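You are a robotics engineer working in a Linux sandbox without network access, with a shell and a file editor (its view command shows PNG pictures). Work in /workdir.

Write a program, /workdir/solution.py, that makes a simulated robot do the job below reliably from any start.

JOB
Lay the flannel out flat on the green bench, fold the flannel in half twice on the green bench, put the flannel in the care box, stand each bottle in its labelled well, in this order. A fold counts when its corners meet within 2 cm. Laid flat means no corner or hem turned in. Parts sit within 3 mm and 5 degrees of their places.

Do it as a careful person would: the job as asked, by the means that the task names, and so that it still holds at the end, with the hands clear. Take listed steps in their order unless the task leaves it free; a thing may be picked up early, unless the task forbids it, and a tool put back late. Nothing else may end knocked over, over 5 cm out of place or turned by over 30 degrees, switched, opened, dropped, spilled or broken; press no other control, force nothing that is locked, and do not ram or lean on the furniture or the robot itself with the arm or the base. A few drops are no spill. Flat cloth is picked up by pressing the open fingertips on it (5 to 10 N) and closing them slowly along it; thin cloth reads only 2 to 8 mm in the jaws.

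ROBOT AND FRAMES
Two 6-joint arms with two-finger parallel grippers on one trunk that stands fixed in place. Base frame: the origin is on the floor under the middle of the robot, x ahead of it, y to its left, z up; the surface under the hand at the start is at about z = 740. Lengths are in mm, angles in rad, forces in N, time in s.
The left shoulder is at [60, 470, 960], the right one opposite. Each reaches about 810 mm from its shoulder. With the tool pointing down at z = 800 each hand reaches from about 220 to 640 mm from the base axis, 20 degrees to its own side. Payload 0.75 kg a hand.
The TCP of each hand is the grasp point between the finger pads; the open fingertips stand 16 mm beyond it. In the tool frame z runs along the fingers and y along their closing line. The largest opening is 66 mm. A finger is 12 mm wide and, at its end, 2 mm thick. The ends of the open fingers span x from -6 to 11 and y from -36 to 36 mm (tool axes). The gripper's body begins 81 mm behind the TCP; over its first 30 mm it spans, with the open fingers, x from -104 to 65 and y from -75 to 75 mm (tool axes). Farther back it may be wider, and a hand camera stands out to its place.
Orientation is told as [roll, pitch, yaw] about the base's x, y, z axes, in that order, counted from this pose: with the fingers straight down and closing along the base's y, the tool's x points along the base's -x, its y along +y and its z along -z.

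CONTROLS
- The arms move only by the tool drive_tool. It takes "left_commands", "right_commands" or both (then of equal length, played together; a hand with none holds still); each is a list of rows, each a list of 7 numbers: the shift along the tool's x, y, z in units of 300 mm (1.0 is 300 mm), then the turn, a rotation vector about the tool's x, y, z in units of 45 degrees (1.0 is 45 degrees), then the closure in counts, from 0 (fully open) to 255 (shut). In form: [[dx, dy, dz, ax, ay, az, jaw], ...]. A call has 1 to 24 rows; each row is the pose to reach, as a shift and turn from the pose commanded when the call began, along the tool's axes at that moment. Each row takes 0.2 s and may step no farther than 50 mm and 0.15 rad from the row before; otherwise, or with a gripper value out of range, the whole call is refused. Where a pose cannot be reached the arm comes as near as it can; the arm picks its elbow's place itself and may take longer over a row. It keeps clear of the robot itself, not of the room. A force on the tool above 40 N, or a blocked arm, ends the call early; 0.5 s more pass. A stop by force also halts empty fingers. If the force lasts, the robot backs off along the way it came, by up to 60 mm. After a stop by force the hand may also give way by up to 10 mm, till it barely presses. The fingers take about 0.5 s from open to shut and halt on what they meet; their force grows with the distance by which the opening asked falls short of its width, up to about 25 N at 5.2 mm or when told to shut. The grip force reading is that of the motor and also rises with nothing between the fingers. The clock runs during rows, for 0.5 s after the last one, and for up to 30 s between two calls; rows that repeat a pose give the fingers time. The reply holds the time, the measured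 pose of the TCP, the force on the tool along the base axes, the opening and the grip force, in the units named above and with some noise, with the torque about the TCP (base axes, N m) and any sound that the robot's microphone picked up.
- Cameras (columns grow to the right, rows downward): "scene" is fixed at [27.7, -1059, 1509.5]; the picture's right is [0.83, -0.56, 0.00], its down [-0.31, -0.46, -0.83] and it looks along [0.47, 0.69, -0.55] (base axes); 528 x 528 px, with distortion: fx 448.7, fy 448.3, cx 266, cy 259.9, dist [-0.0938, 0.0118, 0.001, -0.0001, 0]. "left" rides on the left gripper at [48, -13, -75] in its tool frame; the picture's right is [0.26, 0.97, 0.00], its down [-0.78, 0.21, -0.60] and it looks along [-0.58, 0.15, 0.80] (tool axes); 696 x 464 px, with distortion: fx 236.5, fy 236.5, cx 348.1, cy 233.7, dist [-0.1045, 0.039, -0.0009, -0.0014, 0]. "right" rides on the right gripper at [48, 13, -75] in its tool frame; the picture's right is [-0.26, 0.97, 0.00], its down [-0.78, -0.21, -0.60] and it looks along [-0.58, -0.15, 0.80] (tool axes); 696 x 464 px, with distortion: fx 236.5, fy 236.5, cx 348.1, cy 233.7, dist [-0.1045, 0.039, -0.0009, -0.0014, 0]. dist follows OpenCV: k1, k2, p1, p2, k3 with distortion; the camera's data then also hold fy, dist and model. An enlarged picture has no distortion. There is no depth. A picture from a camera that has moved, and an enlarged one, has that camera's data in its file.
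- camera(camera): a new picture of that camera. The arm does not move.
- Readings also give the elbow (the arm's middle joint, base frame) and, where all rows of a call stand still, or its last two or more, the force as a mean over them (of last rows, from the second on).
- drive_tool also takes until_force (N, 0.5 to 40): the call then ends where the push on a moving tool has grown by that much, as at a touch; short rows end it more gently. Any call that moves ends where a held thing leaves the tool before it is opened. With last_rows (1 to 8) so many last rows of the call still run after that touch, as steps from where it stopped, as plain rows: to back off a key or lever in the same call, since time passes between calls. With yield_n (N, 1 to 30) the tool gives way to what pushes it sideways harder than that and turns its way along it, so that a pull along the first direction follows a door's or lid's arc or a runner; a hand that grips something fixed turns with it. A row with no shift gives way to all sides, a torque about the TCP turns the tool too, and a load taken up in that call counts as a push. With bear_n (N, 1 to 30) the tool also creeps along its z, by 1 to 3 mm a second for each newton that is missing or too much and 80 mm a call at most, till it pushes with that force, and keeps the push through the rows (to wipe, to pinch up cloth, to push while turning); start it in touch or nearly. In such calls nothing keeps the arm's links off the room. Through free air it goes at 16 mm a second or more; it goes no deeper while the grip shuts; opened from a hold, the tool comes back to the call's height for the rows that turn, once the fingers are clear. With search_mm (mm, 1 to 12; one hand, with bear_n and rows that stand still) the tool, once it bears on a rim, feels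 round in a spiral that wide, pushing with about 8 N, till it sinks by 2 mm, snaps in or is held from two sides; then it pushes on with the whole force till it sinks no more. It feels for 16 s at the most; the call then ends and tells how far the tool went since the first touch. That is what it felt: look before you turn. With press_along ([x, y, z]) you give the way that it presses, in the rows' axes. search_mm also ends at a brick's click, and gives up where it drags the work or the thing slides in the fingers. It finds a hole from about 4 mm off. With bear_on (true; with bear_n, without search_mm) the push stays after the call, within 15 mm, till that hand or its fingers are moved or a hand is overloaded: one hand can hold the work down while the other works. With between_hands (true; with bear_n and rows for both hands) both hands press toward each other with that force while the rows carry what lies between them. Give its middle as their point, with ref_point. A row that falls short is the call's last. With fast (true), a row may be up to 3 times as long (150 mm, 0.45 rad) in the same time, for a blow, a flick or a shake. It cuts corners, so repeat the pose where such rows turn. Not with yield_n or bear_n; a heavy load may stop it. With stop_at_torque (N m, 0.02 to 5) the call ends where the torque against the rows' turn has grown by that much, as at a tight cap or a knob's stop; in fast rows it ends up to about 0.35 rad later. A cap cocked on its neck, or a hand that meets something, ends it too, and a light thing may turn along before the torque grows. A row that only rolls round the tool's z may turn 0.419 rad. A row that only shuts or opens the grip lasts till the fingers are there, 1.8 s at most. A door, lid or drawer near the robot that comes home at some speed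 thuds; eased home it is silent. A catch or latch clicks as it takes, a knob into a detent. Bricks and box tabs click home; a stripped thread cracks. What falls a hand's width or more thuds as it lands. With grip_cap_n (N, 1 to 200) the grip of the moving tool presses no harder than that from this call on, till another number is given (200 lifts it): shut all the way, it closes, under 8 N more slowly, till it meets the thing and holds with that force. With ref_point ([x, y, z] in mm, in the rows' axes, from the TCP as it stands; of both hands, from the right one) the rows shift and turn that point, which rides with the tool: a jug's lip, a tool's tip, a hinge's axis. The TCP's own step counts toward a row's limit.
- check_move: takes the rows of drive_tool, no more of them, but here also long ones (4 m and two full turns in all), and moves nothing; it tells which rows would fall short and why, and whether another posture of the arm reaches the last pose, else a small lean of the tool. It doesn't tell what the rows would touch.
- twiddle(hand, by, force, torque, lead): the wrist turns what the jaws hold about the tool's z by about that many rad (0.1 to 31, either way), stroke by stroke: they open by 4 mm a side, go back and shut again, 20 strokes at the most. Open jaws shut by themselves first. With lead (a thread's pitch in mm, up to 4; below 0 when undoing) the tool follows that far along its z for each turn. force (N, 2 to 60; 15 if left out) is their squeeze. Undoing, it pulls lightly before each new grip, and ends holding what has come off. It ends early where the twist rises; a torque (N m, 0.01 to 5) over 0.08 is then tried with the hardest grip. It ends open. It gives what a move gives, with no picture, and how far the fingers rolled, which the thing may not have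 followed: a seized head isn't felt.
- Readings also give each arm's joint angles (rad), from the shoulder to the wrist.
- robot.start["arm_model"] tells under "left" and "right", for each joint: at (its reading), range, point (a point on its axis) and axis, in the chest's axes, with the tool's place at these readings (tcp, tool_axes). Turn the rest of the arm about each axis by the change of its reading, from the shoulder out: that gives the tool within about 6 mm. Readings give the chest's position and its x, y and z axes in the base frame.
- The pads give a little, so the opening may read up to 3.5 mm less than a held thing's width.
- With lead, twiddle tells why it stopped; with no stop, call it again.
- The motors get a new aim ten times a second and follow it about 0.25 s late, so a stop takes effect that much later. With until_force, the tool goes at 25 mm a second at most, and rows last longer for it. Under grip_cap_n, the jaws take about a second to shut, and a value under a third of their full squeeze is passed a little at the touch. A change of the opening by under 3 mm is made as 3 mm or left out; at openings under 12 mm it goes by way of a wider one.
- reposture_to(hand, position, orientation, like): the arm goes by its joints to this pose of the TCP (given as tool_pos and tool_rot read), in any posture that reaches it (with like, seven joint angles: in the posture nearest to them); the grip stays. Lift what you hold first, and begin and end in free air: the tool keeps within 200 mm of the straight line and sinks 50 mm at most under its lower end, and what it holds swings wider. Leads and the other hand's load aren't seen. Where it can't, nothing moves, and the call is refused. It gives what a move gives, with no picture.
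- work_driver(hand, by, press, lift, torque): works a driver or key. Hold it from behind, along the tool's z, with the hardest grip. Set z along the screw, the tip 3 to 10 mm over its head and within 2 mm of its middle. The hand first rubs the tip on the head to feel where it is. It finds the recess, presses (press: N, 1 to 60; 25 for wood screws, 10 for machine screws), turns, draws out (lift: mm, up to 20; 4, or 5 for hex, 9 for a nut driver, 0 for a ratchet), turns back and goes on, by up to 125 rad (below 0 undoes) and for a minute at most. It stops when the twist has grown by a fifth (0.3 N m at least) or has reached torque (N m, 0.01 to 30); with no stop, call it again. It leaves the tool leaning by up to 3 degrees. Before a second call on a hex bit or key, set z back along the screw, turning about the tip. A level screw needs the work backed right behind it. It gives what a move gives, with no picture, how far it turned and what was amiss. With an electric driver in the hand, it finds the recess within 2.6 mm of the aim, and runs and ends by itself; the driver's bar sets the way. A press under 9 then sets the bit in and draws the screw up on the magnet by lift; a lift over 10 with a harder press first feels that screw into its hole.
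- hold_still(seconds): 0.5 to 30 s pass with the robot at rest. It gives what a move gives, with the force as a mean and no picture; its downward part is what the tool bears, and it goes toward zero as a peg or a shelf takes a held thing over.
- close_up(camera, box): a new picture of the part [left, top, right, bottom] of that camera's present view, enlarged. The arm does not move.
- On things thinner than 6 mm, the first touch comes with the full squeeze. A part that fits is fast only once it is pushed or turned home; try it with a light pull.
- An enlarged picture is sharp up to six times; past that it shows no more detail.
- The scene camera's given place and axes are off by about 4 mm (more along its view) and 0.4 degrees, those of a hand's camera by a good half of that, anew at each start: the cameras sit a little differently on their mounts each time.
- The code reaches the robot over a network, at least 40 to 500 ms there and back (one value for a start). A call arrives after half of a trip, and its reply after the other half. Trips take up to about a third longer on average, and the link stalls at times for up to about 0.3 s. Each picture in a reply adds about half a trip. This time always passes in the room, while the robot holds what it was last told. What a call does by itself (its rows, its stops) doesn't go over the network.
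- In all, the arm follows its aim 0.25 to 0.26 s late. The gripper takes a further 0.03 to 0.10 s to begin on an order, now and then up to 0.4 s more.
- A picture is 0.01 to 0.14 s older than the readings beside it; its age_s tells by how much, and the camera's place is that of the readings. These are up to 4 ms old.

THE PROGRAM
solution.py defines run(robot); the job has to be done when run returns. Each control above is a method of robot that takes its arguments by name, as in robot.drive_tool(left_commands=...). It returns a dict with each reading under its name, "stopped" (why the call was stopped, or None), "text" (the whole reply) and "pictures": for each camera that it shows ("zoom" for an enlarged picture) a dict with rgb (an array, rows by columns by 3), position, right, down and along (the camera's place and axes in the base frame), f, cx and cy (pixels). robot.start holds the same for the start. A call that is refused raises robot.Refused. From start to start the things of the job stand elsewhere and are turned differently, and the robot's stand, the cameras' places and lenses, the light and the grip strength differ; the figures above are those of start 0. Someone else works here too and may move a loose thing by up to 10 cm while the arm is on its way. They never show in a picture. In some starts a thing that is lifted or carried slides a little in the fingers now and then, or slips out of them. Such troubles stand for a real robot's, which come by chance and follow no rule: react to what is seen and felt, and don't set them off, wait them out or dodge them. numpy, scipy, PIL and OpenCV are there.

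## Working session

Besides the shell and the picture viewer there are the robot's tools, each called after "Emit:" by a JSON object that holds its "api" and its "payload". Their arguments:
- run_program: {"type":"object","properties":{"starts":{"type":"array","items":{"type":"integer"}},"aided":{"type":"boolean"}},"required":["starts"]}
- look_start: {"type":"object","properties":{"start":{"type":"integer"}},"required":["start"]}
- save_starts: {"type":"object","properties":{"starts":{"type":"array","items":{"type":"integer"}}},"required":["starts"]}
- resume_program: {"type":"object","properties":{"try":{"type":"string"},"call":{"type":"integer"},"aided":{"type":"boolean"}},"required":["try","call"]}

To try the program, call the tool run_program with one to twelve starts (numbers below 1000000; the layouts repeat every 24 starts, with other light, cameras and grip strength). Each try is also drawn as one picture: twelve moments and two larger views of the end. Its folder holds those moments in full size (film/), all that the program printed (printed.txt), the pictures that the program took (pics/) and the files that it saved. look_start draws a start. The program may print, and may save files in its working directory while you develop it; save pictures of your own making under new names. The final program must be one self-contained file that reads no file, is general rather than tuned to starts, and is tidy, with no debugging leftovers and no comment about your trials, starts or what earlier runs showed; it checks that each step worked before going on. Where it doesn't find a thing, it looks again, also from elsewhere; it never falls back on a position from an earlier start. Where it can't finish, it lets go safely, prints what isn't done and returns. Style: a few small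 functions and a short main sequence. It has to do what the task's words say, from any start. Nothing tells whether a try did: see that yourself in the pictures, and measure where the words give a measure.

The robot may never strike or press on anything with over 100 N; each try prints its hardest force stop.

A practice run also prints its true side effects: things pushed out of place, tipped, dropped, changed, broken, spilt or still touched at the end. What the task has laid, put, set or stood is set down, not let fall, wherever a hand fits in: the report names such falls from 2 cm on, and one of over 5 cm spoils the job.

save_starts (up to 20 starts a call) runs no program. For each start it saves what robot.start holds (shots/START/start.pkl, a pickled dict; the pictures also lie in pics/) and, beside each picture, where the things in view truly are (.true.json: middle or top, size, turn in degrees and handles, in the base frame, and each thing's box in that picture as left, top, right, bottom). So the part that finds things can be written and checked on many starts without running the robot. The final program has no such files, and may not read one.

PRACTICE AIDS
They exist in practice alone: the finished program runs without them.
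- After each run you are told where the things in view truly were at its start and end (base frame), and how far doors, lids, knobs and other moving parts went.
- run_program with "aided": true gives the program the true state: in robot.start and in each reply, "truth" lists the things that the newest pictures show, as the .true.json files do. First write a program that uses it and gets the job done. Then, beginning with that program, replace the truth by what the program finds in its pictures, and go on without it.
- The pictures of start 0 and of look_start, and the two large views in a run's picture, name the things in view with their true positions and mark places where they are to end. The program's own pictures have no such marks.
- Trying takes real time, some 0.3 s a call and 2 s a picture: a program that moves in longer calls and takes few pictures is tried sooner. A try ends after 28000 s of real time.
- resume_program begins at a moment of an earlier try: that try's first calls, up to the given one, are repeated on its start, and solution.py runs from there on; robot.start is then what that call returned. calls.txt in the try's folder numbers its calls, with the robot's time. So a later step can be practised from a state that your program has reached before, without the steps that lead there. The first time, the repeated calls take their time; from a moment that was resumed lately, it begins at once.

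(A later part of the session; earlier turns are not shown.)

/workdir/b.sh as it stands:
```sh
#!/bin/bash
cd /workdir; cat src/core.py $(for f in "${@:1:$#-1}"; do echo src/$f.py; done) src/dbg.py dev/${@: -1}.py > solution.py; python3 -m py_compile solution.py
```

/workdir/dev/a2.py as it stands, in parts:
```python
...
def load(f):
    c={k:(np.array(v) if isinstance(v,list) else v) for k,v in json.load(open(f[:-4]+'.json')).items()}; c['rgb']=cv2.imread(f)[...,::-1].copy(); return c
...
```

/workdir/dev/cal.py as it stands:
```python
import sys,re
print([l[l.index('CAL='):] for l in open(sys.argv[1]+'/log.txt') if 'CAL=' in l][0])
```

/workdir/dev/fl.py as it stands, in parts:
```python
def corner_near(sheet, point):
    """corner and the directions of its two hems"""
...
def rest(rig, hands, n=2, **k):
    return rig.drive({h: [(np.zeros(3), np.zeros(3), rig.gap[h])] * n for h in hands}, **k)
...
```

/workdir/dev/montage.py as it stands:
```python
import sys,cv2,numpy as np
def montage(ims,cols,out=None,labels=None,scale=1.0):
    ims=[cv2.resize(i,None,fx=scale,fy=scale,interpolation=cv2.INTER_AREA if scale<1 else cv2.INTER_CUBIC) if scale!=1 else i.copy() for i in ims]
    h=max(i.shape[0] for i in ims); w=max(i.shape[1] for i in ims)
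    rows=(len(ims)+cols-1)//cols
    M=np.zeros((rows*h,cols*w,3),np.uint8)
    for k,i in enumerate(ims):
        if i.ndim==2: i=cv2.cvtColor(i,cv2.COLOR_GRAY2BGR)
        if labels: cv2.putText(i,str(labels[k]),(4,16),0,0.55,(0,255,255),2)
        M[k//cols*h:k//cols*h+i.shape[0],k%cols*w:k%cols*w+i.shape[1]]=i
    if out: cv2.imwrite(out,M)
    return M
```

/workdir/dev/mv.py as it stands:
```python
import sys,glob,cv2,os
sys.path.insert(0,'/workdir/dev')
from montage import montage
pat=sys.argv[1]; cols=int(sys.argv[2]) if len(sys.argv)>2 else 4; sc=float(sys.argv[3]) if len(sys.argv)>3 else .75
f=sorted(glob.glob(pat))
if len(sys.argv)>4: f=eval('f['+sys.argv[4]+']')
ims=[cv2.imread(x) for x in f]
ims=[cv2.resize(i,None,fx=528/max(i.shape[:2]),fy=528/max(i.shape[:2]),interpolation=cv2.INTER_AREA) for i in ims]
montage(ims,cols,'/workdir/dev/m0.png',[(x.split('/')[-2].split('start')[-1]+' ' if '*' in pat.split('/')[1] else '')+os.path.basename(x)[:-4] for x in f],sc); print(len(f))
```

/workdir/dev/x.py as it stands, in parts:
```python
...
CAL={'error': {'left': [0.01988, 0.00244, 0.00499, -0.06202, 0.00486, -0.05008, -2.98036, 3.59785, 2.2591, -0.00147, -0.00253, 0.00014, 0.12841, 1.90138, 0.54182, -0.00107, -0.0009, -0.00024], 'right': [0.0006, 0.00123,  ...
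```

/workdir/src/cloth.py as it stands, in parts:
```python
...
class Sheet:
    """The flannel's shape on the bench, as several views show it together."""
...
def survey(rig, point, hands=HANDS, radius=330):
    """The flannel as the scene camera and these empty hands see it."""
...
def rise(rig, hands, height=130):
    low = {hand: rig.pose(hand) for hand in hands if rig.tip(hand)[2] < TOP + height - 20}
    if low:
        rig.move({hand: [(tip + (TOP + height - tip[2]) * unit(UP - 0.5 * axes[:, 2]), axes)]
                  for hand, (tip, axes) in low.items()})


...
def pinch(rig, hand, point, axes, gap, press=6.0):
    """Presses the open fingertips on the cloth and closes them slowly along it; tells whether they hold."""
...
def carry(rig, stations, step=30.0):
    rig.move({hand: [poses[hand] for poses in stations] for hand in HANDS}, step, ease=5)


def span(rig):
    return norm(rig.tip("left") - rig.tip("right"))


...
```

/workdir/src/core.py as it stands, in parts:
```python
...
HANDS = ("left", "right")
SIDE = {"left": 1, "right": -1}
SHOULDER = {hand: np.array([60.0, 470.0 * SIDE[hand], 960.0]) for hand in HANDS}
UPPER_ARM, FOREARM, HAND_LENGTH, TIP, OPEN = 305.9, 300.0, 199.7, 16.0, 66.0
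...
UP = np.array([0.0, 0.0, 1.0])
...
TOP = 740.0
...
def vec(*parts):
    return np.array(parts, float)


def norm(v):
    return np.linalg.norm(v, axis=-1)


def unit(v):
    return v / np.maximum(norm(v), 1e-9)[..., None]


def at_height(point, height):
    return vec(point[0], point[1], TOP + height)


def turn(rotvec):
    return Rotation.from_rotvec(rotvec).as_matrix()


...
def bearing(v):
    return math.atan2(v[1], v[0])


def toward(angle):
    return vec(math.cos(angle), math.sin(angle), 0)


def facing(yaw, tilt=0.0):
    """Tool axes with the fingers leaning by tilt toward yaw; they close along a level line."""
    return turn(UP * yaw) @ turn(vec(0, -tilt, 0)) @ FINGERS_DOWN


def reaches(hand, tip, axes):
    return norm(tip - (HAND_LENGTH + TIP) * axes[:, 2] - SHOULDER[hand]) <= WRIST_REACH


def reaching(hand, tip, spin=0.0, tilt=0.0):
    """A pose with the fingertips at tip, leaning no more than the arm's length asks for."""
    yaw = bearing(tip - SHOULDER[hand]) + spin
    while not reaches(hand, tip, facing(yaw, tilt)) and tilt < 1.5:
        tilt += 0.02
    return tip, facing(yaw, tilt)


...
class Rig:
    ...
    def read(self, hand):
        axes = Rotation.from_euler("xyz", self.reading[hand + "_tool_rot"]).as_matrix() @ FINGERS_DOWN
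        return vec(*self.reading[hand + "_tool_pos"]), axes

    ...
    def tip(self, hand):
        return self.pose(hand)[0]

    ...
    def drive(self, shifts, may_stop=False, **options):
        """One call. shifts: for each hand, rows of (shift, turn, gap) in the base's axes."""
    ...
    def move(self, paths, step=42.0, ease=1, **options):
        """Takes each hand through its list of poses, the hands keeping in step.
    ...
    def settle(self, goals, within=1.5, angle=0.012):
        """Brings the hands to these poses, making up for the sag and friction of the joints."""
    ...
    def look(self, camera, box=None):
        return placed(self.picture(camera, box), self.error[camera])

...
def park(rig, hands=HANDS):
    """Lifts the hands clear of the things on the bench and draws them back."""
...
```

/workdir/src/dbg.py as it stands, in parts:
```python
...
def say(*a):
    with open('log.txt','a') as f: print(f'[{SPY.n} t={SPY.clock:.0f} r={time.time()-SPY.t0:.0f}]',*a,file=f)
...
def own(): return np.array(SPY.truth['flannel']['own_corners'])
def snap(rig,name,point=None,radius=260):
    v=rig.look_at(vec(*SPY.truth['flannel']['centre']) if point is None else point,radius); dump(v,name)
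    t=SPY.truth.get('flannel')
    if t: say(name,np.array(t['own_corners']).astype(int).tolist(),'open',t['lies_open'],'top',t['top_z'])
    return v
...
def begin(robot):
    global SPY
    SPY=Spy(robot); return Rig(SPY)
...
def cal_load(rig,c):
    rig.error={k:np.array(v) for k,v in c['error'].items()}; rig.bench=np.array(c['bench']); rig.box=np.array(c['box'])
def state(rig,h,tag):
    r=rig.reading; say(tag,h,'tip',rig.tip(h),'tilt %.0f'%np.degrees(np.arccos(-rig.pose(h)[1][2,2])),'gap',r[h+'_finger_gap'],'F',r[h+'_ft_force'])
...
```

Emit:
{"api": "resume_program", "payload": {"try": "012_start2", "call": 223, "aided": true}}

```text
start 2: the program ran to its end; ended at 435 s after 38 calls; force stops 0; side effects: none; picture: runs/013_start2/film.png
truly, at the start (base frame, mm): flannel middle [394.0, 102.0, 763.0], its own corners [[455.0, 103.0, 741.0], [478.0, 40.0, 763.0], [357.0, 38.0, 741.0], [364.0, 232.0, 741.0]], 24% lying open; green bench top [498.0, -130.0, 740.0], turned -90.0 degrees; care box top [368.0, -394.0, 744.0], turned -90.0 degrees; polish bottle middle [616.0, -368.0, 791.0], turned 53.0 degrees; oil bottle middle [696.0, -484.0, 785.0], turned -8.0 degrees; care box middle [368.0, -420.0, 756.0], turned -90.0 degrees
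truly, at the end (base frame, mm): flannel middle [574.0, 21.0, 745.0], its own corners [[636.0, 185.0, 764.0], [623.0, 165.0, 741.0], [590.0, -147.0, 741.0], [614.0, -94.0, 742.0]], 49% lying open; green bench top [498.0, -130.0, 740.0], turned -90.0 degrees; care box top [368.0, -394.0, 744.0], turned -90.0 degrees; polish bottle middle [616.0, -368.0, 791.0], turned 53.0 degrees; oil bottle middle [696.0, -484.0, 785.0], turned -8.0 degrees; care box middle [368.0, -420.0, 756.0], turned -90.0 degrees
```

```bash
cd /workdir; cat runs/013_start2/log.txt | cut -c1-250; python3 dev/mv.py "runs/013_start2/v*.jpg" 4 0.8
```

```text
[2 t=365 r=2] s0 [[331, 179, 741], [615, 164, 760], [612, -137, 744], [326, -134, 743]] open 0.96 top 760.0
[4 t=369 r=4] corner [327.5 179.7 741. ] [-0.1 -1.  -0. ] [ 1.  -0.1  0. ] truth [331. 179. 741.]
[11 t=384 r=18] pinch 40 at [331.8 153.3] roll -0.9 d [  8.5 271.7] left tip [333.8 150.6 742. ] tilt 1 gap 1.5 F [-3.8, 6.0, 8.6]
[14 t=387 r=27] corner [ 311.5 -116.8  741. ] [0.1 1.  0. ] [ 1.  -0.1  0. ] truth [ 316. -118.  743.]
[19 t=403 r=58] pinch 40 at [320.  -91.5] roll 0.3 d [ 13.6 251.1] right tip [319.2 -93.6 742.8] tilt 0 gap 2.4 F [-2.1, -2.5, 10.3]
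[21 t=403 r=62] held [[337, 159, 741], [613, 163, 760], [588, -148, 741], [322, -105, 740]] open 0.92 top 761.0
[23 t=407 r=71] mid [[462, 165, 849], [613, 163, 760], [589, -148, 741], [464, -101, 851]] open 0.49 top 875.0
[27 t=413 r=81] end [[614, 172, 750], [625, 161, 744], [590, -148, 741], [615, -99, 752]] open 0.47 top 779.0
[28 t=413 r=83] end left tip [620.2 153.8 761. ] tilt 23 gap 0.0 F [-4.7, 2.7, 3.0]
[29 t=413 r=84] end right tip [608.  -92.8 761.9] tilt 35 gap 2.4 F [-10.7, -8.6, 3.7]
[34 t=430 r=116] done [[636, 185, 764], [623, 165, 741], [590, -147, 741], [614, -94, 742]] open 0.49 top 765.0
9
```

View /workdir/dev/m0.png

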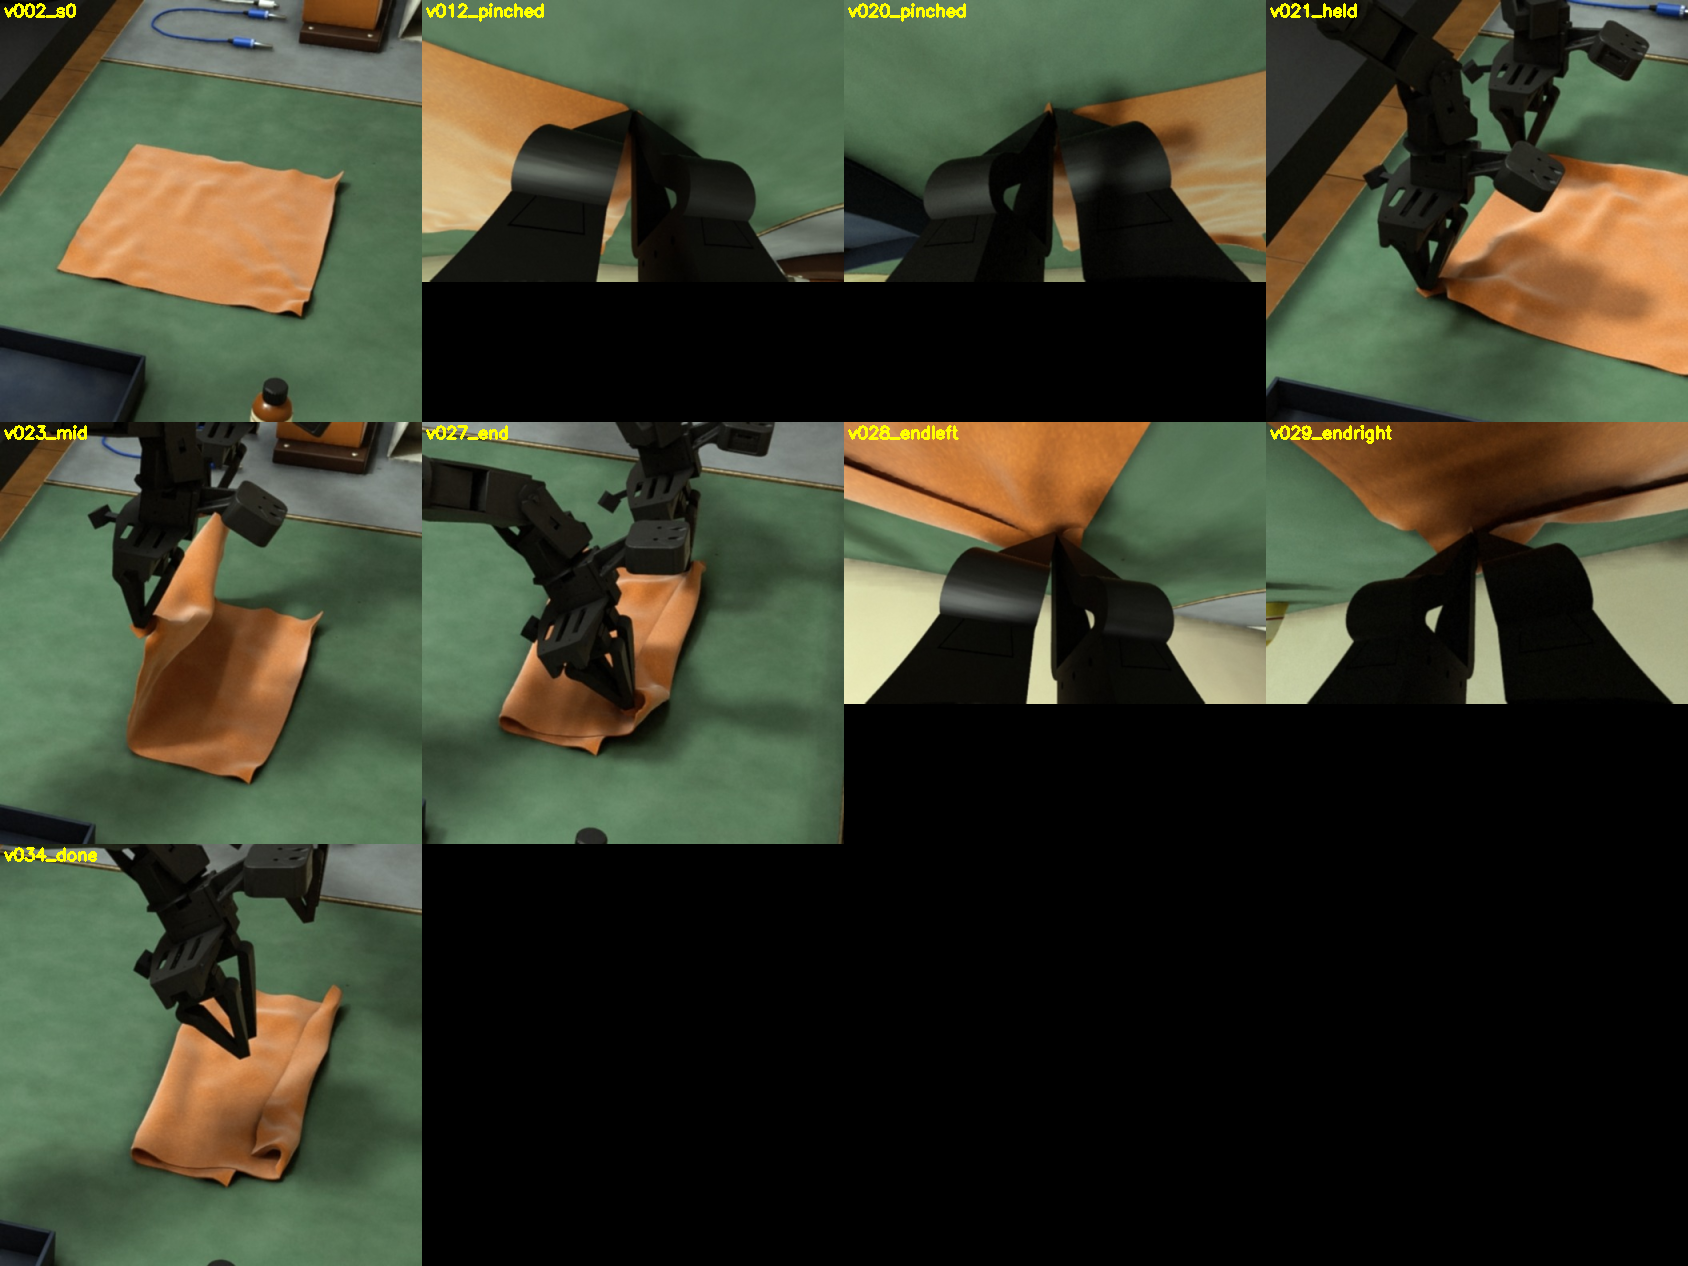

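```bash
cd /workdir; cat >> dev/fl.py <<'E'
def aim2(rig, points, yaws, tilt=0.0):
    axes={}
    for h in points:
        t=tilt
        while not reaches(h, at_height(points[h], -25), facing(yaws[h],t)) and t < 0.9: t += 0.02
        axes[h]=t
    t=max(axes.values()); axes={h:facing(yaws[h],t) for h in points}
    rig.gap.update({h:OPEN for h in points})
    rig.move({h: [(at_height(points[h], 0) + 120 * unit(UP - axes[h][:, 2]), axes[h])] for h in points})
    out={}
    for h in points:
        view = rig.look(h); out[h]=corner_near(Sheet(rig, [view]), points[h])
    return out, axes
def pinch2(rig, places, axes, gap, inward, share=0.8, press=6.0):
    hands=list(places)
    tips={h:at_height(places[h], 0) - 2 * toward(bearing(places[h] - SHOULDER[h])) for h in hands}
    rig.gap.update({h:gap for h in hands})
    rig.move({h: [(tips[h] + 50 * UP, axes[h]), (tips[h] + 18 * UP, axes[h])] for h in hands})
    rig.settle({h: (tips[h] + 13 * UP, axes[h]) for h in hands})
    gaps = [gap] * 11 + [*np.linspace(gap, 0, 11)] + [0.0] * 2
    if rig.drive({h: [(inward[h]*share*(gap-g)/2, np.zeros(3), g) for g in gaps] for h in hands}, may_stop=True,
                 bear_n=press, press_along=(-UP @ rig.read(hands[0])[1]).tolist()):
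        rest(rig,hands,3,may_stop=True)
    for h in hands: state(rig, h, f'pinch {gap} at {places[h][:2]}')
E
cat > dev/e10.py <<'E'
P=dict(gap=36,inset=5,side=5,high=50,short=14,taut=4)
def run(robot):
    rig=begin(robot); cal_load(rig,CAL); X=vec(1,0,0); Y=vec(0,1,0)
    snap(rig,'s0'); c=own()
    src={'left':c[0],'right':c[3]}
    found,axes=aim2(rig,src,{h:0.0 for h in HANDS})
    inward={h:-SIDE[h]*Y for h in HANDS}
    places={h:found[h][0]+inward[h]*(P['side']+P['gap']/2)+X*P['inset'] for h in HANDS}
    pinch2(rig,places,axes,P['gap'],inward)
    snap(rig,'held',(c[0]+c[3])/2,200)
    L=300; mid=(places['left']+places['right'])/2
    half=(norm(found['left'][0]-found['right'][0])-2*(P['side']+P['gap'])+P['taut'])/2
    say('span',span(rig),'want',2*half)
    def at(f,z):
        out={}
        for h in HANDS:
            p=at_height(mid+SIDE[h]*half*Y+X*f*(L-12),z)
            out[h]=reaching(h,p,-bearing(p-SHOULDER[h]))
        return out
    carry(rig,[at(0.03,25),at(.2,75),at(.5,130)],22); rig.settle(at(.5,130),2,.1); snap(rig,'mid',None,200)
    for h in HANDS: state(rig,h,'mid')
    f=1-P['short']/L
    carry(rig,[at(.75,100),at(f,P['high'])],22); rig.settle(at(f,P['high']),2,.1); snap(rig,'end',vec(560,0,770),170)
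    for h in HANDS: state(rig,h,'end')
    rig.drive({h: [(np.zeros(3), np.zeros(3), g) for g in np.linspace(4, 30, 5)] for h in HANDS}); snap(rig,'open',vec(560,0,770),170)
    park(rig); snap(rig,'done',vec(540,15,750),200)
E
(cat dev/fl.py dev/e10.py; python3 dev/cal.py runs/012_start2) > dev/x.py; ./b.sh cloth x
cat > r.sh <<'E'
#!/bin/bash
# show newest run's log and make its montage
cd /workdir; d=$(ls -d runs/* | tail -1); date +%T; echo $d; grep -v -E 'CAL=|fit ' $d/log.txt | cut -c1-${3:-230}; python3 dev/mv.py "$d/v*.jpg" ${1:-4} ${2:-0.7}
E
chmod +x r.sh
```

```text
(no output)
```

Emit:
{"api": "resume_program", "payload": {"try": "012_start2", "call": 223, "aided": true}}

```text
start 2: the program ran to its end; ended at 406 s after 28 calls; force stops 0; side effects: none; picture: runs/014_start2/film.png
truly, at the start (base frame, mm): flannel middle [394.0, 102.0, 763.0], its own corners [[455.0, 103.0, 741.0], [478.0, 40.0, 763.0], [357.0, 38.0, 741.0], [364.0, 232.0, 741.0]], 24% lying open; green bench top [498.0, -130.0, 740.0], turned -90.0 degrees; care box top [368.0, -394.0, 744.0], turned -90.0 degrees; polish bottle middle [616.0, -368.0, 791.0], turned 53.0 degrees; oil bottle middle [696.0, -484.0, 785.0], turned -8.0 degrees; care box middle [368.0, -420.0, 756.0], turned -90.0 degrees
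truly, at the end (base frame, mm): flannel middle [584.0, 19.0, 744.0], its own corners [[597.0, 167.0, 745.0], [616.0, 172.0, 741.0], [611.0, -142.0, 741.0], [593.0, -124.0, 747.0]], 45% lying open; green bench top [498.0, -130.0, 740.0], turned -90.0 degrees; care box top [368.0, -394.0, 744.0], turned -90.0 degrees; polish bottle middle [616.0, -368.0, 791.0], turned 53.0 degrees; oil bottle middle [696.0, -484.0, 785.0], turned -8.0 degrees; blue plug middle [416.0, 540.0, 747.0], turned -90.0 degrees; blue lead middle [299.0, 600.0, 743.0]; care box middle [368.0, -420.0, 756.0], turned -90.0 degrees; blue plug middle [416.0, 660.0, 747.0], turned -90.0 degrees; white plug middle [410.0, 709.0, 746.0], turned -90.0 degrees
```

```bash
/workdir/r.sh 3 0.8
```

```text
11:39:48
runs/014_start2
[2 t=365 r=1] s0 [[331, 179, 741], [615, 164, 760], [612, -137, 744], [326, -134, 743]] open 0.96 top 760.0
[12 t=382 r=18] pinch 36 at [332.6 156.7] left tip [335.5 145.1 742.3] tilt 0 gap 1.8 F [-5.7, 9.1, 8.5]
[12 t=382 r=18] pinch 36 at [ 326.  -110.2] right tip [ 326.5 -100.5  742.7] tilt 0 gap 1.2 F [-6.9, -9.6, 11.0]
[13 t=382 r=19] held [[340, 148, 740], [606, 169, 760], [612, -138, 742], [329, -103, 740]] open 0.92 top 760.0
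[13 t=382 r=19] span 245.762598727801 want 234.97733277260346
[19 t=391 r=33] mid [[471, 142, 852], [606, 170, 759], [612, -138, 743], [478, -104, 867]] open 0.47 top 883.0
[19 t=391 r=33] mid left tip [474.1 141.3 869.9] tilt 1 gap 1.8 F [15.0, -12.9, -0.8]
[19 t=391 r=33] mid right tip [473.8 -94.5 870.8] tilt 1 gap 1.2 F [3.2, 1.9, -5.7]
[24 t=398 r=44] end [[610, 142, 771], [610, 170, 757], [612, -138, 741], [609, -104, 787]] open 0.41 top 811.0
[24 t=398 r=44] end left tip [605.2 140.1 790.8] tilt 22 gap 1.8 F [-14.6, 10.7, 2.3]
[24 t=398 r=44] end right tip [604.9 -94.  790.4] tilt 32 gap 1.2 F [0.4, -0.5, 2.2]
[26 t=401 r=48] open [[597, 167, 745], [616, 172, 741], [611, -142, 741], [593, -124, 747]] open 0.45 top 766.0
[28 t=405 r=50] done [[597, 167, 745], [616, 172, 741], [611, -142, 741], [593, -124, 747]] open 0.45 top 766.0
6
```

View /workdir/dev/m0.png

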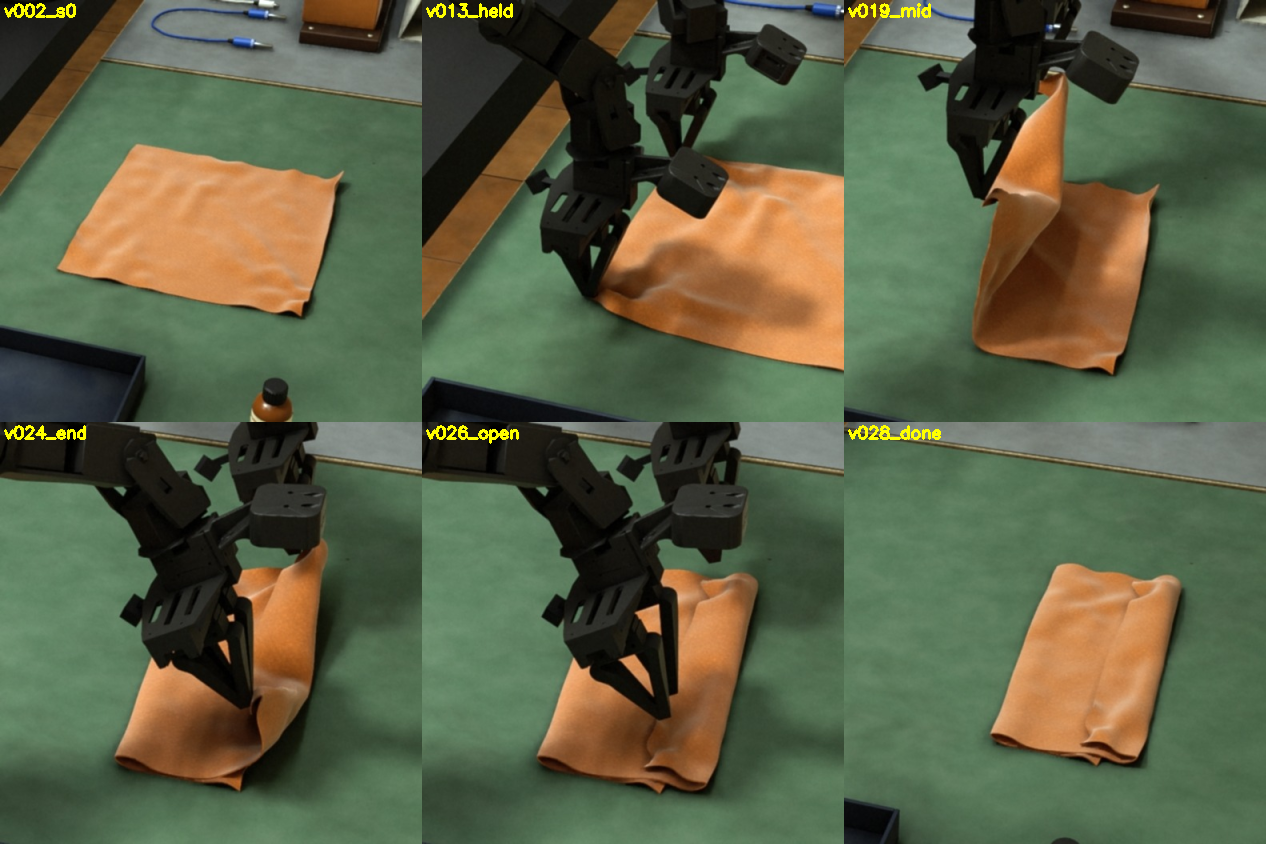

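```bash
cd /workdir; python3 - <<'E'
import pickle
s=pickle.load(open('shots/0/start.pkl','rb'))
for j in s['arm_model']['right']['joints'] if isinstance(s['arm_model']['right'],dict) and 'joints' in s['arm_model']['right'] else [s['arm_model']['right']]: print(j)
E
cat > dev/e11.py <<'E'
P=dict(gap=44,inset=14,taut=0)
def opening(rig,hands,gap=30): rig.drive({h: [(np.zeros(3), np.zeros(3), g) for g in np.linspace(4, gap, 5)] for h in hands})
def meet():
    c=own(); d=norm(c[:,None]-c)[np.triu_indices(4,1)]; say('corner distances',np.sort(d).round())
def run(robot):
    rig=begin(robot); cal_load(rig,CAL); X=vec(1,0,0); Y=vec(0,1,0); Z0=np.zeros(3)
    snap(rig,'s0'); c=own(); c[1,0]+=12; c+=vec(-3,0,0)
    mids={'left':(c[0]+c[1])/2,'right':(c[3]+c[2])/2}
    across=unit((mids['left']-mids['right'])*[1,1,0]); ahead=np.cross(across,UP)
    places={h:mids[h]-SIDE[h]*across*P['inset'] for h in HANDS}
    axes={h:facing(bearing(-SIDE[h]*across),0.35) for h in HANDS}
    rig.move({h:[(at_height(places[h],130)+SIDE[h]*50*Y,axes[h])] for h in HANDS})
    for h in HANDS: 
        tips=at_height(places[h],0)
    rig.gap.update({h:P['gap'] for h in HANDS})
    rig.move({h: [(at_height(places[h],50), axes[h]), (at_height(places[h],18), axes[h])] for h in HANDS})
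    rig.settle({h: (at_height(places[h],12), axes[h]) for h in HANDS})
    gap=P['gap']; gaps = [gap] * 11 + [*np.linspace(gap, 0, 11)] + [0.0] * 2
    if rig.drive({h: [(Z0,Z0,g) for g in gaps] for h in HANDS}, may_stop=True, bear_n=6, press_along=(-UP @ rig.read('left')[1]).tolist()): rest(rig,HANDS,3,may_stop=True)
    for h in HANDS: state(rig,h,f'pinch at {places[h]}')
    snap(rig,'held',None,200)
    mid=(rig.tip('left')+rig.tip('right'))/2; half=(span(rig)+P['taut'])/2
    def at(dx,z): return {h:(at_height(mid+SIDE[h]*half*across+dx*ahead,z),axes[h]) for h in HANDS}
    carry(rig,[at(0,40),at(0,90)],22); snap(rig,'up1',None,200)
    carry(rig,[at(-90,175)],22); rig.settle(at(-90,175),2,.1); snap(rig,'up2',at_height(mid-90*ahead,90),200)
    carry(rig,[at(-60,135),at(-10,90)],18); snap(rig,'down1',at_height(mid-40*ahead,50),200)
    carry(rig,[at(70,14)],18); snap(rig,'down2',at_height(mid,20),200)
    opening(rig,HANDS); rise(rig,HANDS); park(rig); snap(rig,'fold1',None,200); meet()
    sheet=survey(rig,mid); park(rig,['left'])
    (cx,cy),(w,hh),ang=cv2.minAreaRect(sheet.outline[:,:2].astype(np.float32)); say('rect',cx,cy,w,hh,ang)
    long=toward(math.radians(ang)+(0 if w>hh else math.pi/2)); long*=np.sign(long[1])
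    p=vec(cx,cy,TOP); ax=facing(bearing(long)-math.pi/2)
    rig.move({'right':[(at_height(p,130),ax)]})
    pinch(rig,'right',p,ax,60); snap(rig,'held',None,200)
    def at(dy,z): return {'right':[(at_height(p+dy*long,z),ax)]}
    rig.move(at(0,90),22,ease=5); snap(rig,'up1',None,200)
    rig.move(at(70,180),22,ease=5); snap(rig,'up2',at_height(p+70*long,90),200)
    rig.move({'right':at(45,135)['right']+at(-5,90)['right']+at(-85,18)['right']},18,ease=5); snap(rig,'down2',at_height(p,20),200)
    opening(rig,['right']); rise(rig,['right']); park(rig); snap(rig,'fold2',None,200); meet()
E
(cat dev/fl.py dev/e11.py; python3 dev/cal.py runs/012_start2) > dev/x.py; ./b.sh cloth x
```

```text
{'at': [0.18309, -0.07889, 0.0, 1.61967, -0.00052, 1.61426, 0.18134], 'range': [[-3.05433, 3.05433], [-1.81514, 1.22173], [0.0, 0.0], [0.03491, 3.10669], [-3.05433, 3.05433], [-1.8326, 2.19911], [-3.05433, 3.05433]], 'point': [[60.0, -470.0, -48.0], [60.0, -470.0, 0.0], [60.0, -470.0, 0.0], [95.1, -463.5, 303.8], [291.7, -427.1, 309.7], [390.0, -408.9, 312.7], [388.6, -409.2, 208.0]], 'axis': [[0.0, 0.0, 1.0], [-0.182, 0.9833, 0.0], [0.0, 0.0, 0.0], [-0.182, 0.9833, 0.0], [0.9829, 0.1819, 0.0299], [-0.182, 0.9833, -0.0005], [-0.0132, -0.003, -0.9999]], 'slides': [False, False, False, False, False, False, False], 'tcp': [387.4, -409.5, 113.0], 'tool_axes': [[-0.9999, -0.0008, 0.0124], [-0.0008, 1.0, -0.003], [-0.0124, -0.003, -0.9999]]}
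```

Emit:
{"api": "resume_program", "payload": {"try": "012_start2", "call": 223, "aided": true}}

```text
start 2: the program ran to its end; ended at 440 s after 51 calls; force stops 0; side effects: none; picture: runs/015_start2/film.png
truly, at the start (base frame, mm): flannel middle [394.0, 102.0, 763.0], its own corners [[455.0, 103.0, 741.0], [478.0, 40.0, 763.0], [357.0, 38.0, 741.0], [364.0, 232.0, 741.0]], 24% lying open; green bench top [498.0, -130.0, 740.0], turned -90.0 degrees; care box top [368.0, -394.0, 744.0], turned -90.0 degrees; polish bottle middle [616.0, -368.0, 791.0], turned 53.0 degrees; oil bottle middle [696.0, -484.0, 785.0], turned -8.0 degrees; care box middle [368.0, -420.0, 756.0], turned -90.0 degrees
truly, at the end (base frame, mm): flannel middle [488.0, 16.0, 745.0], its own corners [[431.0, 175.0, 741.0], [454.0, 170.0, 741.0], [451.0, -137.0, 741.0], [416.0, -131.0, 741.0]], 48% lying open; green bench top [498.0, -130.0, 740.0], turned -90.0 degrees; care box top [368.0, -394.0, 744.0], turned -90.0 degrees; polish bottle middle [616.0, -368.0, 791.0], turned 53.0 degrees; oil bottle middle [696.0, -484.0, 785.0], turned -8.0 degrees; blue plug middle [416.0, 660.0, 747.0], turned -90.0 degrees; white plug middle [410.0, 709.0, 746.0], turned -90.0 degrees
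```

```bash
/workdir/r.sh 4 0.75
```

```text
11:43:42
runs/015_start2
[2 t=365 r=2] s0 [[331, 179, 741], [615, 164, 760], [612, -137, 744], [326, -134, 743]] open 0.96 top 760.0
[10 t=384 r=26] pinch at [475.5 157.5 750.5] left tip [481.4 153.4 745.3] tilt 21 gap 2.1 F [-6.9, 4.6, 9.7]
[10 t=384 r=26] pinch at [ 466.5 -121.5  743.5] right tip [ 470.1 -120.   746.4] tilt 21 gap 2.1 F [-2.2, -2.2, 10.3]
[11 t=384 r=27] held [[355, 181, 741], [606, 165, 760], [601, -147, 741], [344, -134, 743]] open 0.89 top 760.0
[13 t=388 r=36] up1 [[378, 182, 741], [579, 167, 758], [573, -140, 741], [357, -130, 743]] open 0.72 top 817.0
[19 t=395 r=64] up2 [[389, 181, 780], [418, 172, 789], [398, -132, 781], [385, -129, 778]] open 0.12 top 927.0
[21 t=399 r=74] down1 [[412, 180, 741], [452, 165, 741], [421, -135, 741], [402, -130, 741]] open 0.33 top 843.0
[23 t=402 r=83] down2 [[432, 176, 742], [454, 170, 741], [451, -137, 741], [417, -132, 741]] open 0.47 top 765.0
[27 t=410 r=91] fold1 [[431, 175, 741], [454, 170, 741], [451, -137, 741], [416, -131, 741]] open 0.48 top 759.0
[27 t=410 r=91] corner distances [ 24.  36. 303. 306. 307. 313.]
[32 t=417 r=96] rect 483.5497741699219 15.703826904296875 313.9681396484375 153.29820251464844 88.2952651977539
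[40 t=429 r=103] pinch 60 at [483.5  15.7] roll 1.5 d [156.1 157.1] right tip [459.9 -10.  836.1] tilt 4 gap 60.0 F [-0.9, -2.9, 3.2]
[41 t=429 r=104] held [[431, 175, 741], [454, 170, 741], [451, -137, 741], [416, -131, 741]] open 0.48 top 759.0
[43 t=431 r=105] up1 [[431, 175, 741], [454, 170, 741], [451, -137, 741], [416, -131, 741]] open 0.48 top 759.0
[45 t=433 r=107] up2 [[431, 175, 741], [454, 170, 741], [451, -137, 741], [416, -131, 741]] open 0.48 top 759.0
[47 t=434 r=109] down2 [[431, 175, 741], [454, 170, 741], [451, -137, 741], [416, -131, 741]] open 0.48 top 759.0
[51 t=439 r=113] fold2 [[431, 175, 741], [454, 170, 741], [451, -137, 741], [416, -131, 741]] open 0.48 top 759.0
[51 t=439 r=113] corner distances [ 24.  36. 303. 306. 307. 313.]
12
```

View /workdir/dev/m0.png

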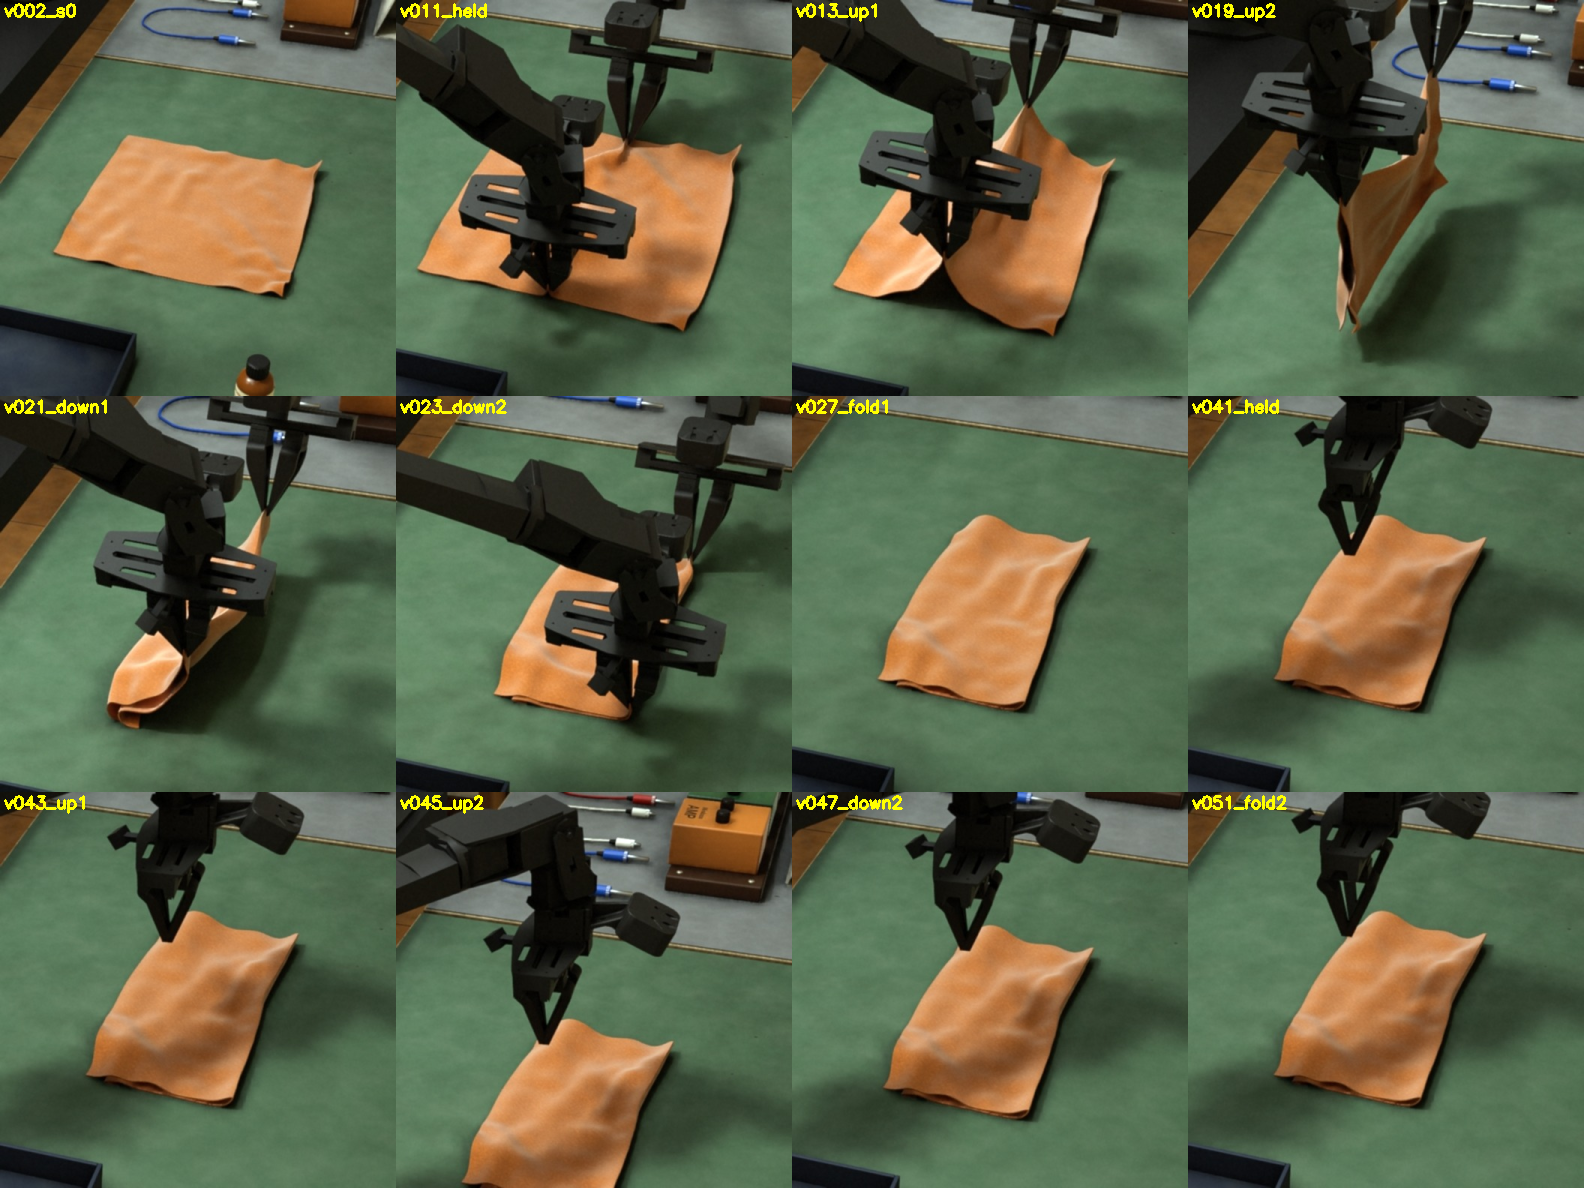

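```bash
cd /workdir; cat >> dev/fl.py <<'E'
X=vec(1,0,0); Y=vec(0,1,0); Z0=np.zeros(3)
def opening(rig,hands,gap=30): rig.drive({h: [(Z0,Z0, g) for g in np.linspace(4, gap, 5)] for h in hands},may_stop=True)
def meet():
    c=own(); d=norm(c[:,None]-c)[np.triu_indices(4,1)]; say('corner distances',np.sort(d).round())
def pinchn(rig,poses,gap,press=6.0):
    hands=list(poses); rig.gap.update({h:gap for h in hands})
    rig.move({h: [(at_height(p,60),a),(at_height(p,22),a)] for h,(p,a) in poses.items()})
    rig.settle({h: (at_height(p,16)-3*toward(bearing(p-SHOULDER[h])),a) for h,(p,a) in poses.items()})
    gaps = [gap] * 11 + [*np.linspace(gap, 0, 11)] + [0.0] * 2
    if rig.drive({h: [(Z0,Z0,g) for g in gaps] for h in hands}, may_stop=True, bear_n=press, press_along=(-UP @ rig.read(hands[0])[1]).tolist()): rest(rig,hands,3,may_stop=True)
    for h in hands: state(rig,h,f'pinch {gap} at {poses[h][0][:2]}')
def strip(sheet):
    (cx,cy),(w,hh),ang=cv2.minAreaRect(sheet.outline[:,:2].astype(np.float32)); say('rect',round(cx),round(cy),round(w),round(hh),round(ang))
    return vec(cx,cy,TOP),toward(math.radians(ang)+(0 if w>hh else math.pi/2))
def rolled(way,lean):
    "closing along way; the fingers trail against it by lean"
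    a=facing(bearing(way)+math.pi/2); return turn(np.cross(UP,way)*lean)@a
E
cat > dev/e11.py <<'E'
P=dict(gap=44,inset=14,taut=0)
def run(robot):
    rig=begin(robot); cal_load(rig,CAL)
    snap(rig,'s0'); c=own(); c[1,0]+=12; c+=vec(-3,0,0)
    mids={'left':(c[0]+c[1])/2,'right':(c[3]+c[2])/2}
    across=unit((mids['left']-mids['right'])*[1,1,0]); ahead=np.cross(across,UP)
    places={h:mids[h]-SIDE[h]*across*P['inset'] for h in HANDS}
    axes={h:facing(bearing(-SIDE[h]*across),0.35) for h in HANDS}
    rig.move({h:[(at_height(places[h],130)+SIDE[h]*50*Y,axes[h])] for h in HANDS})
    pinchn(rig,{h:(places[h],axes[h]) for h in HANDS},P['gap'])
    half=(span(rig)+P['taut'])/2; mid=(rig.tip('left')+rig.tip('right'))/2
    def at(x,z): return {h:(at_height(vec(x,mid[1],0)+SIDE[h]*half*across,z),axes[h]) for h in HANDS}
    L=137
    carry(rig,[at(mid[0],40),at(mid[0],L+10),at(545,L+15)],22); rig.settle(at(545,L+6),2,.1); snap(rig,'up2',vec(500,0,800),200)
    carry(rig,[at(450,L-22)],15); snap(rig,'down1',vec(470,0,800),200)
    carry(rig,[at(315,14)],18); snap(rig,'down2',None,200)
    opening(rig,HANDS); rise(rig,HANDS); park(rig); snap(rig,'fold1',None,200); meet()
    sheet=survey(rig,vec(390,10,740)); park(rig,['left'])
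    p,long=strip(sheet); long*=np.sign(long[1]); t=0
    while not reaches('right',at_height(p,-25),facing(bearing(long)-math.pi/2,t)): t+=.02
    ax=facing(bearing(long)-math.pi/2,t)
    rig.move({'right':[(at_height(p,130),ax)]})
    pinchn(rig,{'right':(p,ax)},60); snap(rig,'held',None,200)
    rig.move({'right':[(at_height(p,80),ax)]},22,ease=5); snap(rig,'up1',None,200)
    way=-toward(0.9); end=vec(350,-90,TOP); L=130
    lift=turn(np.cross(way,UP)*0)
    def at(back,z,lean): 
        a=turn(UP*(bearing(-way)-bearing(long)))@ax
        return (at_height(end-back*way,z),turn(np.cross(UP,way)*lean)@a)
    rig.move({'right':[(at_height(p,L+25),ax),at(230,L+15,.7)]},22,ease=5); rig.settle({'right':at(230,L+6,.7)},2,.1); snap(rig,'up2',vec(470,60,800),200); state(rig,'right','up2')
    rig.move({'right':[at(135,L-22,.6)]},15,ease=5); snap(rig,'down1',vec(440,30,800),200)
    rig.move({'right':[at(0,22,.6)]},18,ease=5); snap(rig,'down2',None,200)
    opening(rig,['right']); rise(rig,['right']); park(rig); snap(rig,'fold2',None,150); meet()
E
(cat dev/fl.py dev/e11.py; python3 dev/cal.py runs/012_start2) > dev/x.py; ./b.sh cloth x
```

```text
(no output)
```

Emit:
{"api": "resume_program", "payload": {"try": "012_start2", "call": 223, "aided": true}}

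```text
start 2: the program ran to its end; ended at 465 s after 52 calls; force stops 0; side effects: none; picture: runs/016_start2/film.png
truly, at the start (base frame, mm): flannel middle [394.0, 102.0, 763.0], its own corners [[455.0, 103.0, 741.0], [478.0, 40.0, 763.0], [357.0, 38.0, 741.0], [364.0, 232.0, 741.0]], 24% lying open; green bench top [498.0, -130.0, 740.0], turned -90.0 degrees; care box top [368.0, -394.0, 744.0], turned -90.0 degrees; polish bottle middle [616.0, -368.0, 791.0], turned 53.0 degrees; oil bottle middle [696.0, -484.0, 785.0], turned -8.0 degrees; care box middle [368.0, -420.0, 756.0], turned -90.0 degrees
truly, at the end (base frame, mm): flannel middle [392.0, -38.0, 747.0], its own corners [[488.0, 10.0, 748.0], [480.0, 0.0, 765.0], [492.0, -47.0, 747.0], [461.0, -27.0, 744.0]], 28% lying open; green bench top [498.0, -130.0, 740.0], turned -90.0 degrees; care box top [368.0, -394.0, 744.0], turned -90.0 degrees; polish bottle middle [616.0, -368.0, 791.0], turned 53.0 degrees; oil bottle middle [696.0, -484.0, 785.0], turned -8.0 degrees; blue plug middle [416.0, 540.0, 747.0], turned -90.0 degrees; care box middle [368.0, -420.0, 756.0], turned -90.0 degrees; blue lead middle [299.0, 600.0, 743.0]; blue plug middle [416.0, 660.0, 747.0], turned -90.0 degrees; white plug middle [410.0, 709.0, 746.0], turned -90.0 degrees
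```

```bash
/workdir/r.sh 4 0.75
```

```text
11:49:18
runs/016_start2
[2 t=365 r=2] s0 [[331, 179, 741], [615, 164, 760], [612, -137, 744], [326, -134, 743]] open 0.96 top 760.0
[10 t=388 r=37] pinch 44 at [475.5 157.5] left tip [481.5 152.  745.3] tilt 21 gap 3.0 F [-1.4, 1.6, 9.3]
[10 t=388 r=37] pinch 44 at [ 466.5 -121.5] right tip [ 470.4 -120.1  746.4] tilt 21 gap 2.7 F [-4.4, -3.4, 9.8]
[13 t=392 r=54] up2 [[543, 174, 745], [578, 159, 753], [546, -135, 747], [530, -134, 747]] open 0.19 top 892.0
[15 t=396 r=66] down1 [[519, 169, 741], [537, 167, 750], [528, -141, 741], [493, -138, 741]] open 0.3 top 857.0
[17 t=400 r=81] down2 [[453, 170, 742], [448, 162, 762], [442, -149, 741], [424, -131, 741]] open 0.47 top 770.0
[21 t=408 r=95] fold1 [[455, 170, 742], [452, 162, 761], [443, -148, 741], [425, -131, 741]] open 0.49 top 761.0
[21 t=408 r=95] corner distances [ 21.  25. 295. 302. 311. 318.]
[26 t=416 r=104] rect 385 13 320 153 87
[34 t=436 r=140] pinch 60 at [384.8  13. ] right tip [388.6  14.5 745.3] tilt 8 gap 7.2 F [-2.1, -4.5, 10.3]
[35 t=436 r=142] held [[449, 162, 742], [445, 150, 760], [446, -120, 743], [428, -105, 741]] open 0.42 top 784.0
[37 t=439 r=150] up1 [[437, 138, 742], [435, 125, 757], [444, -106, 743], [426, -92, 741]] open 0.37 top 822.0
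[44 t=449 r=176] up2 [[527, 91, 741], [553, 115, 741], [545, 50, 747], [536, 87, 758]] open 0.11 top 898.0
[44 t=449 r=176] up2 right tip [493.9  89.9 877.4] tilt 40 gap 3.0 F [-4.1, -6.2, -0.8]
[46 t=453 r=188] down1 [[520, 70, 741], [528, 79, 762], [526, 18, 743], [503, 49, 754]] open 0.18 top 859.0
[48 t=457 r=200] down2 [[488, 10, 748], [479, 0, 764], [492, -46, 748], [461, -27, 744]] open 0.26 top 787.0
[52 t=464 r=212] fold2 [[488, 10, 748], [480, 0, 765], [492, -47, 747], [461, -27, 744]] open 0.28 top 780.0
[52 t=464 r=212] corner distances [21. 37. 39. 46. 52. 57.]
11
```

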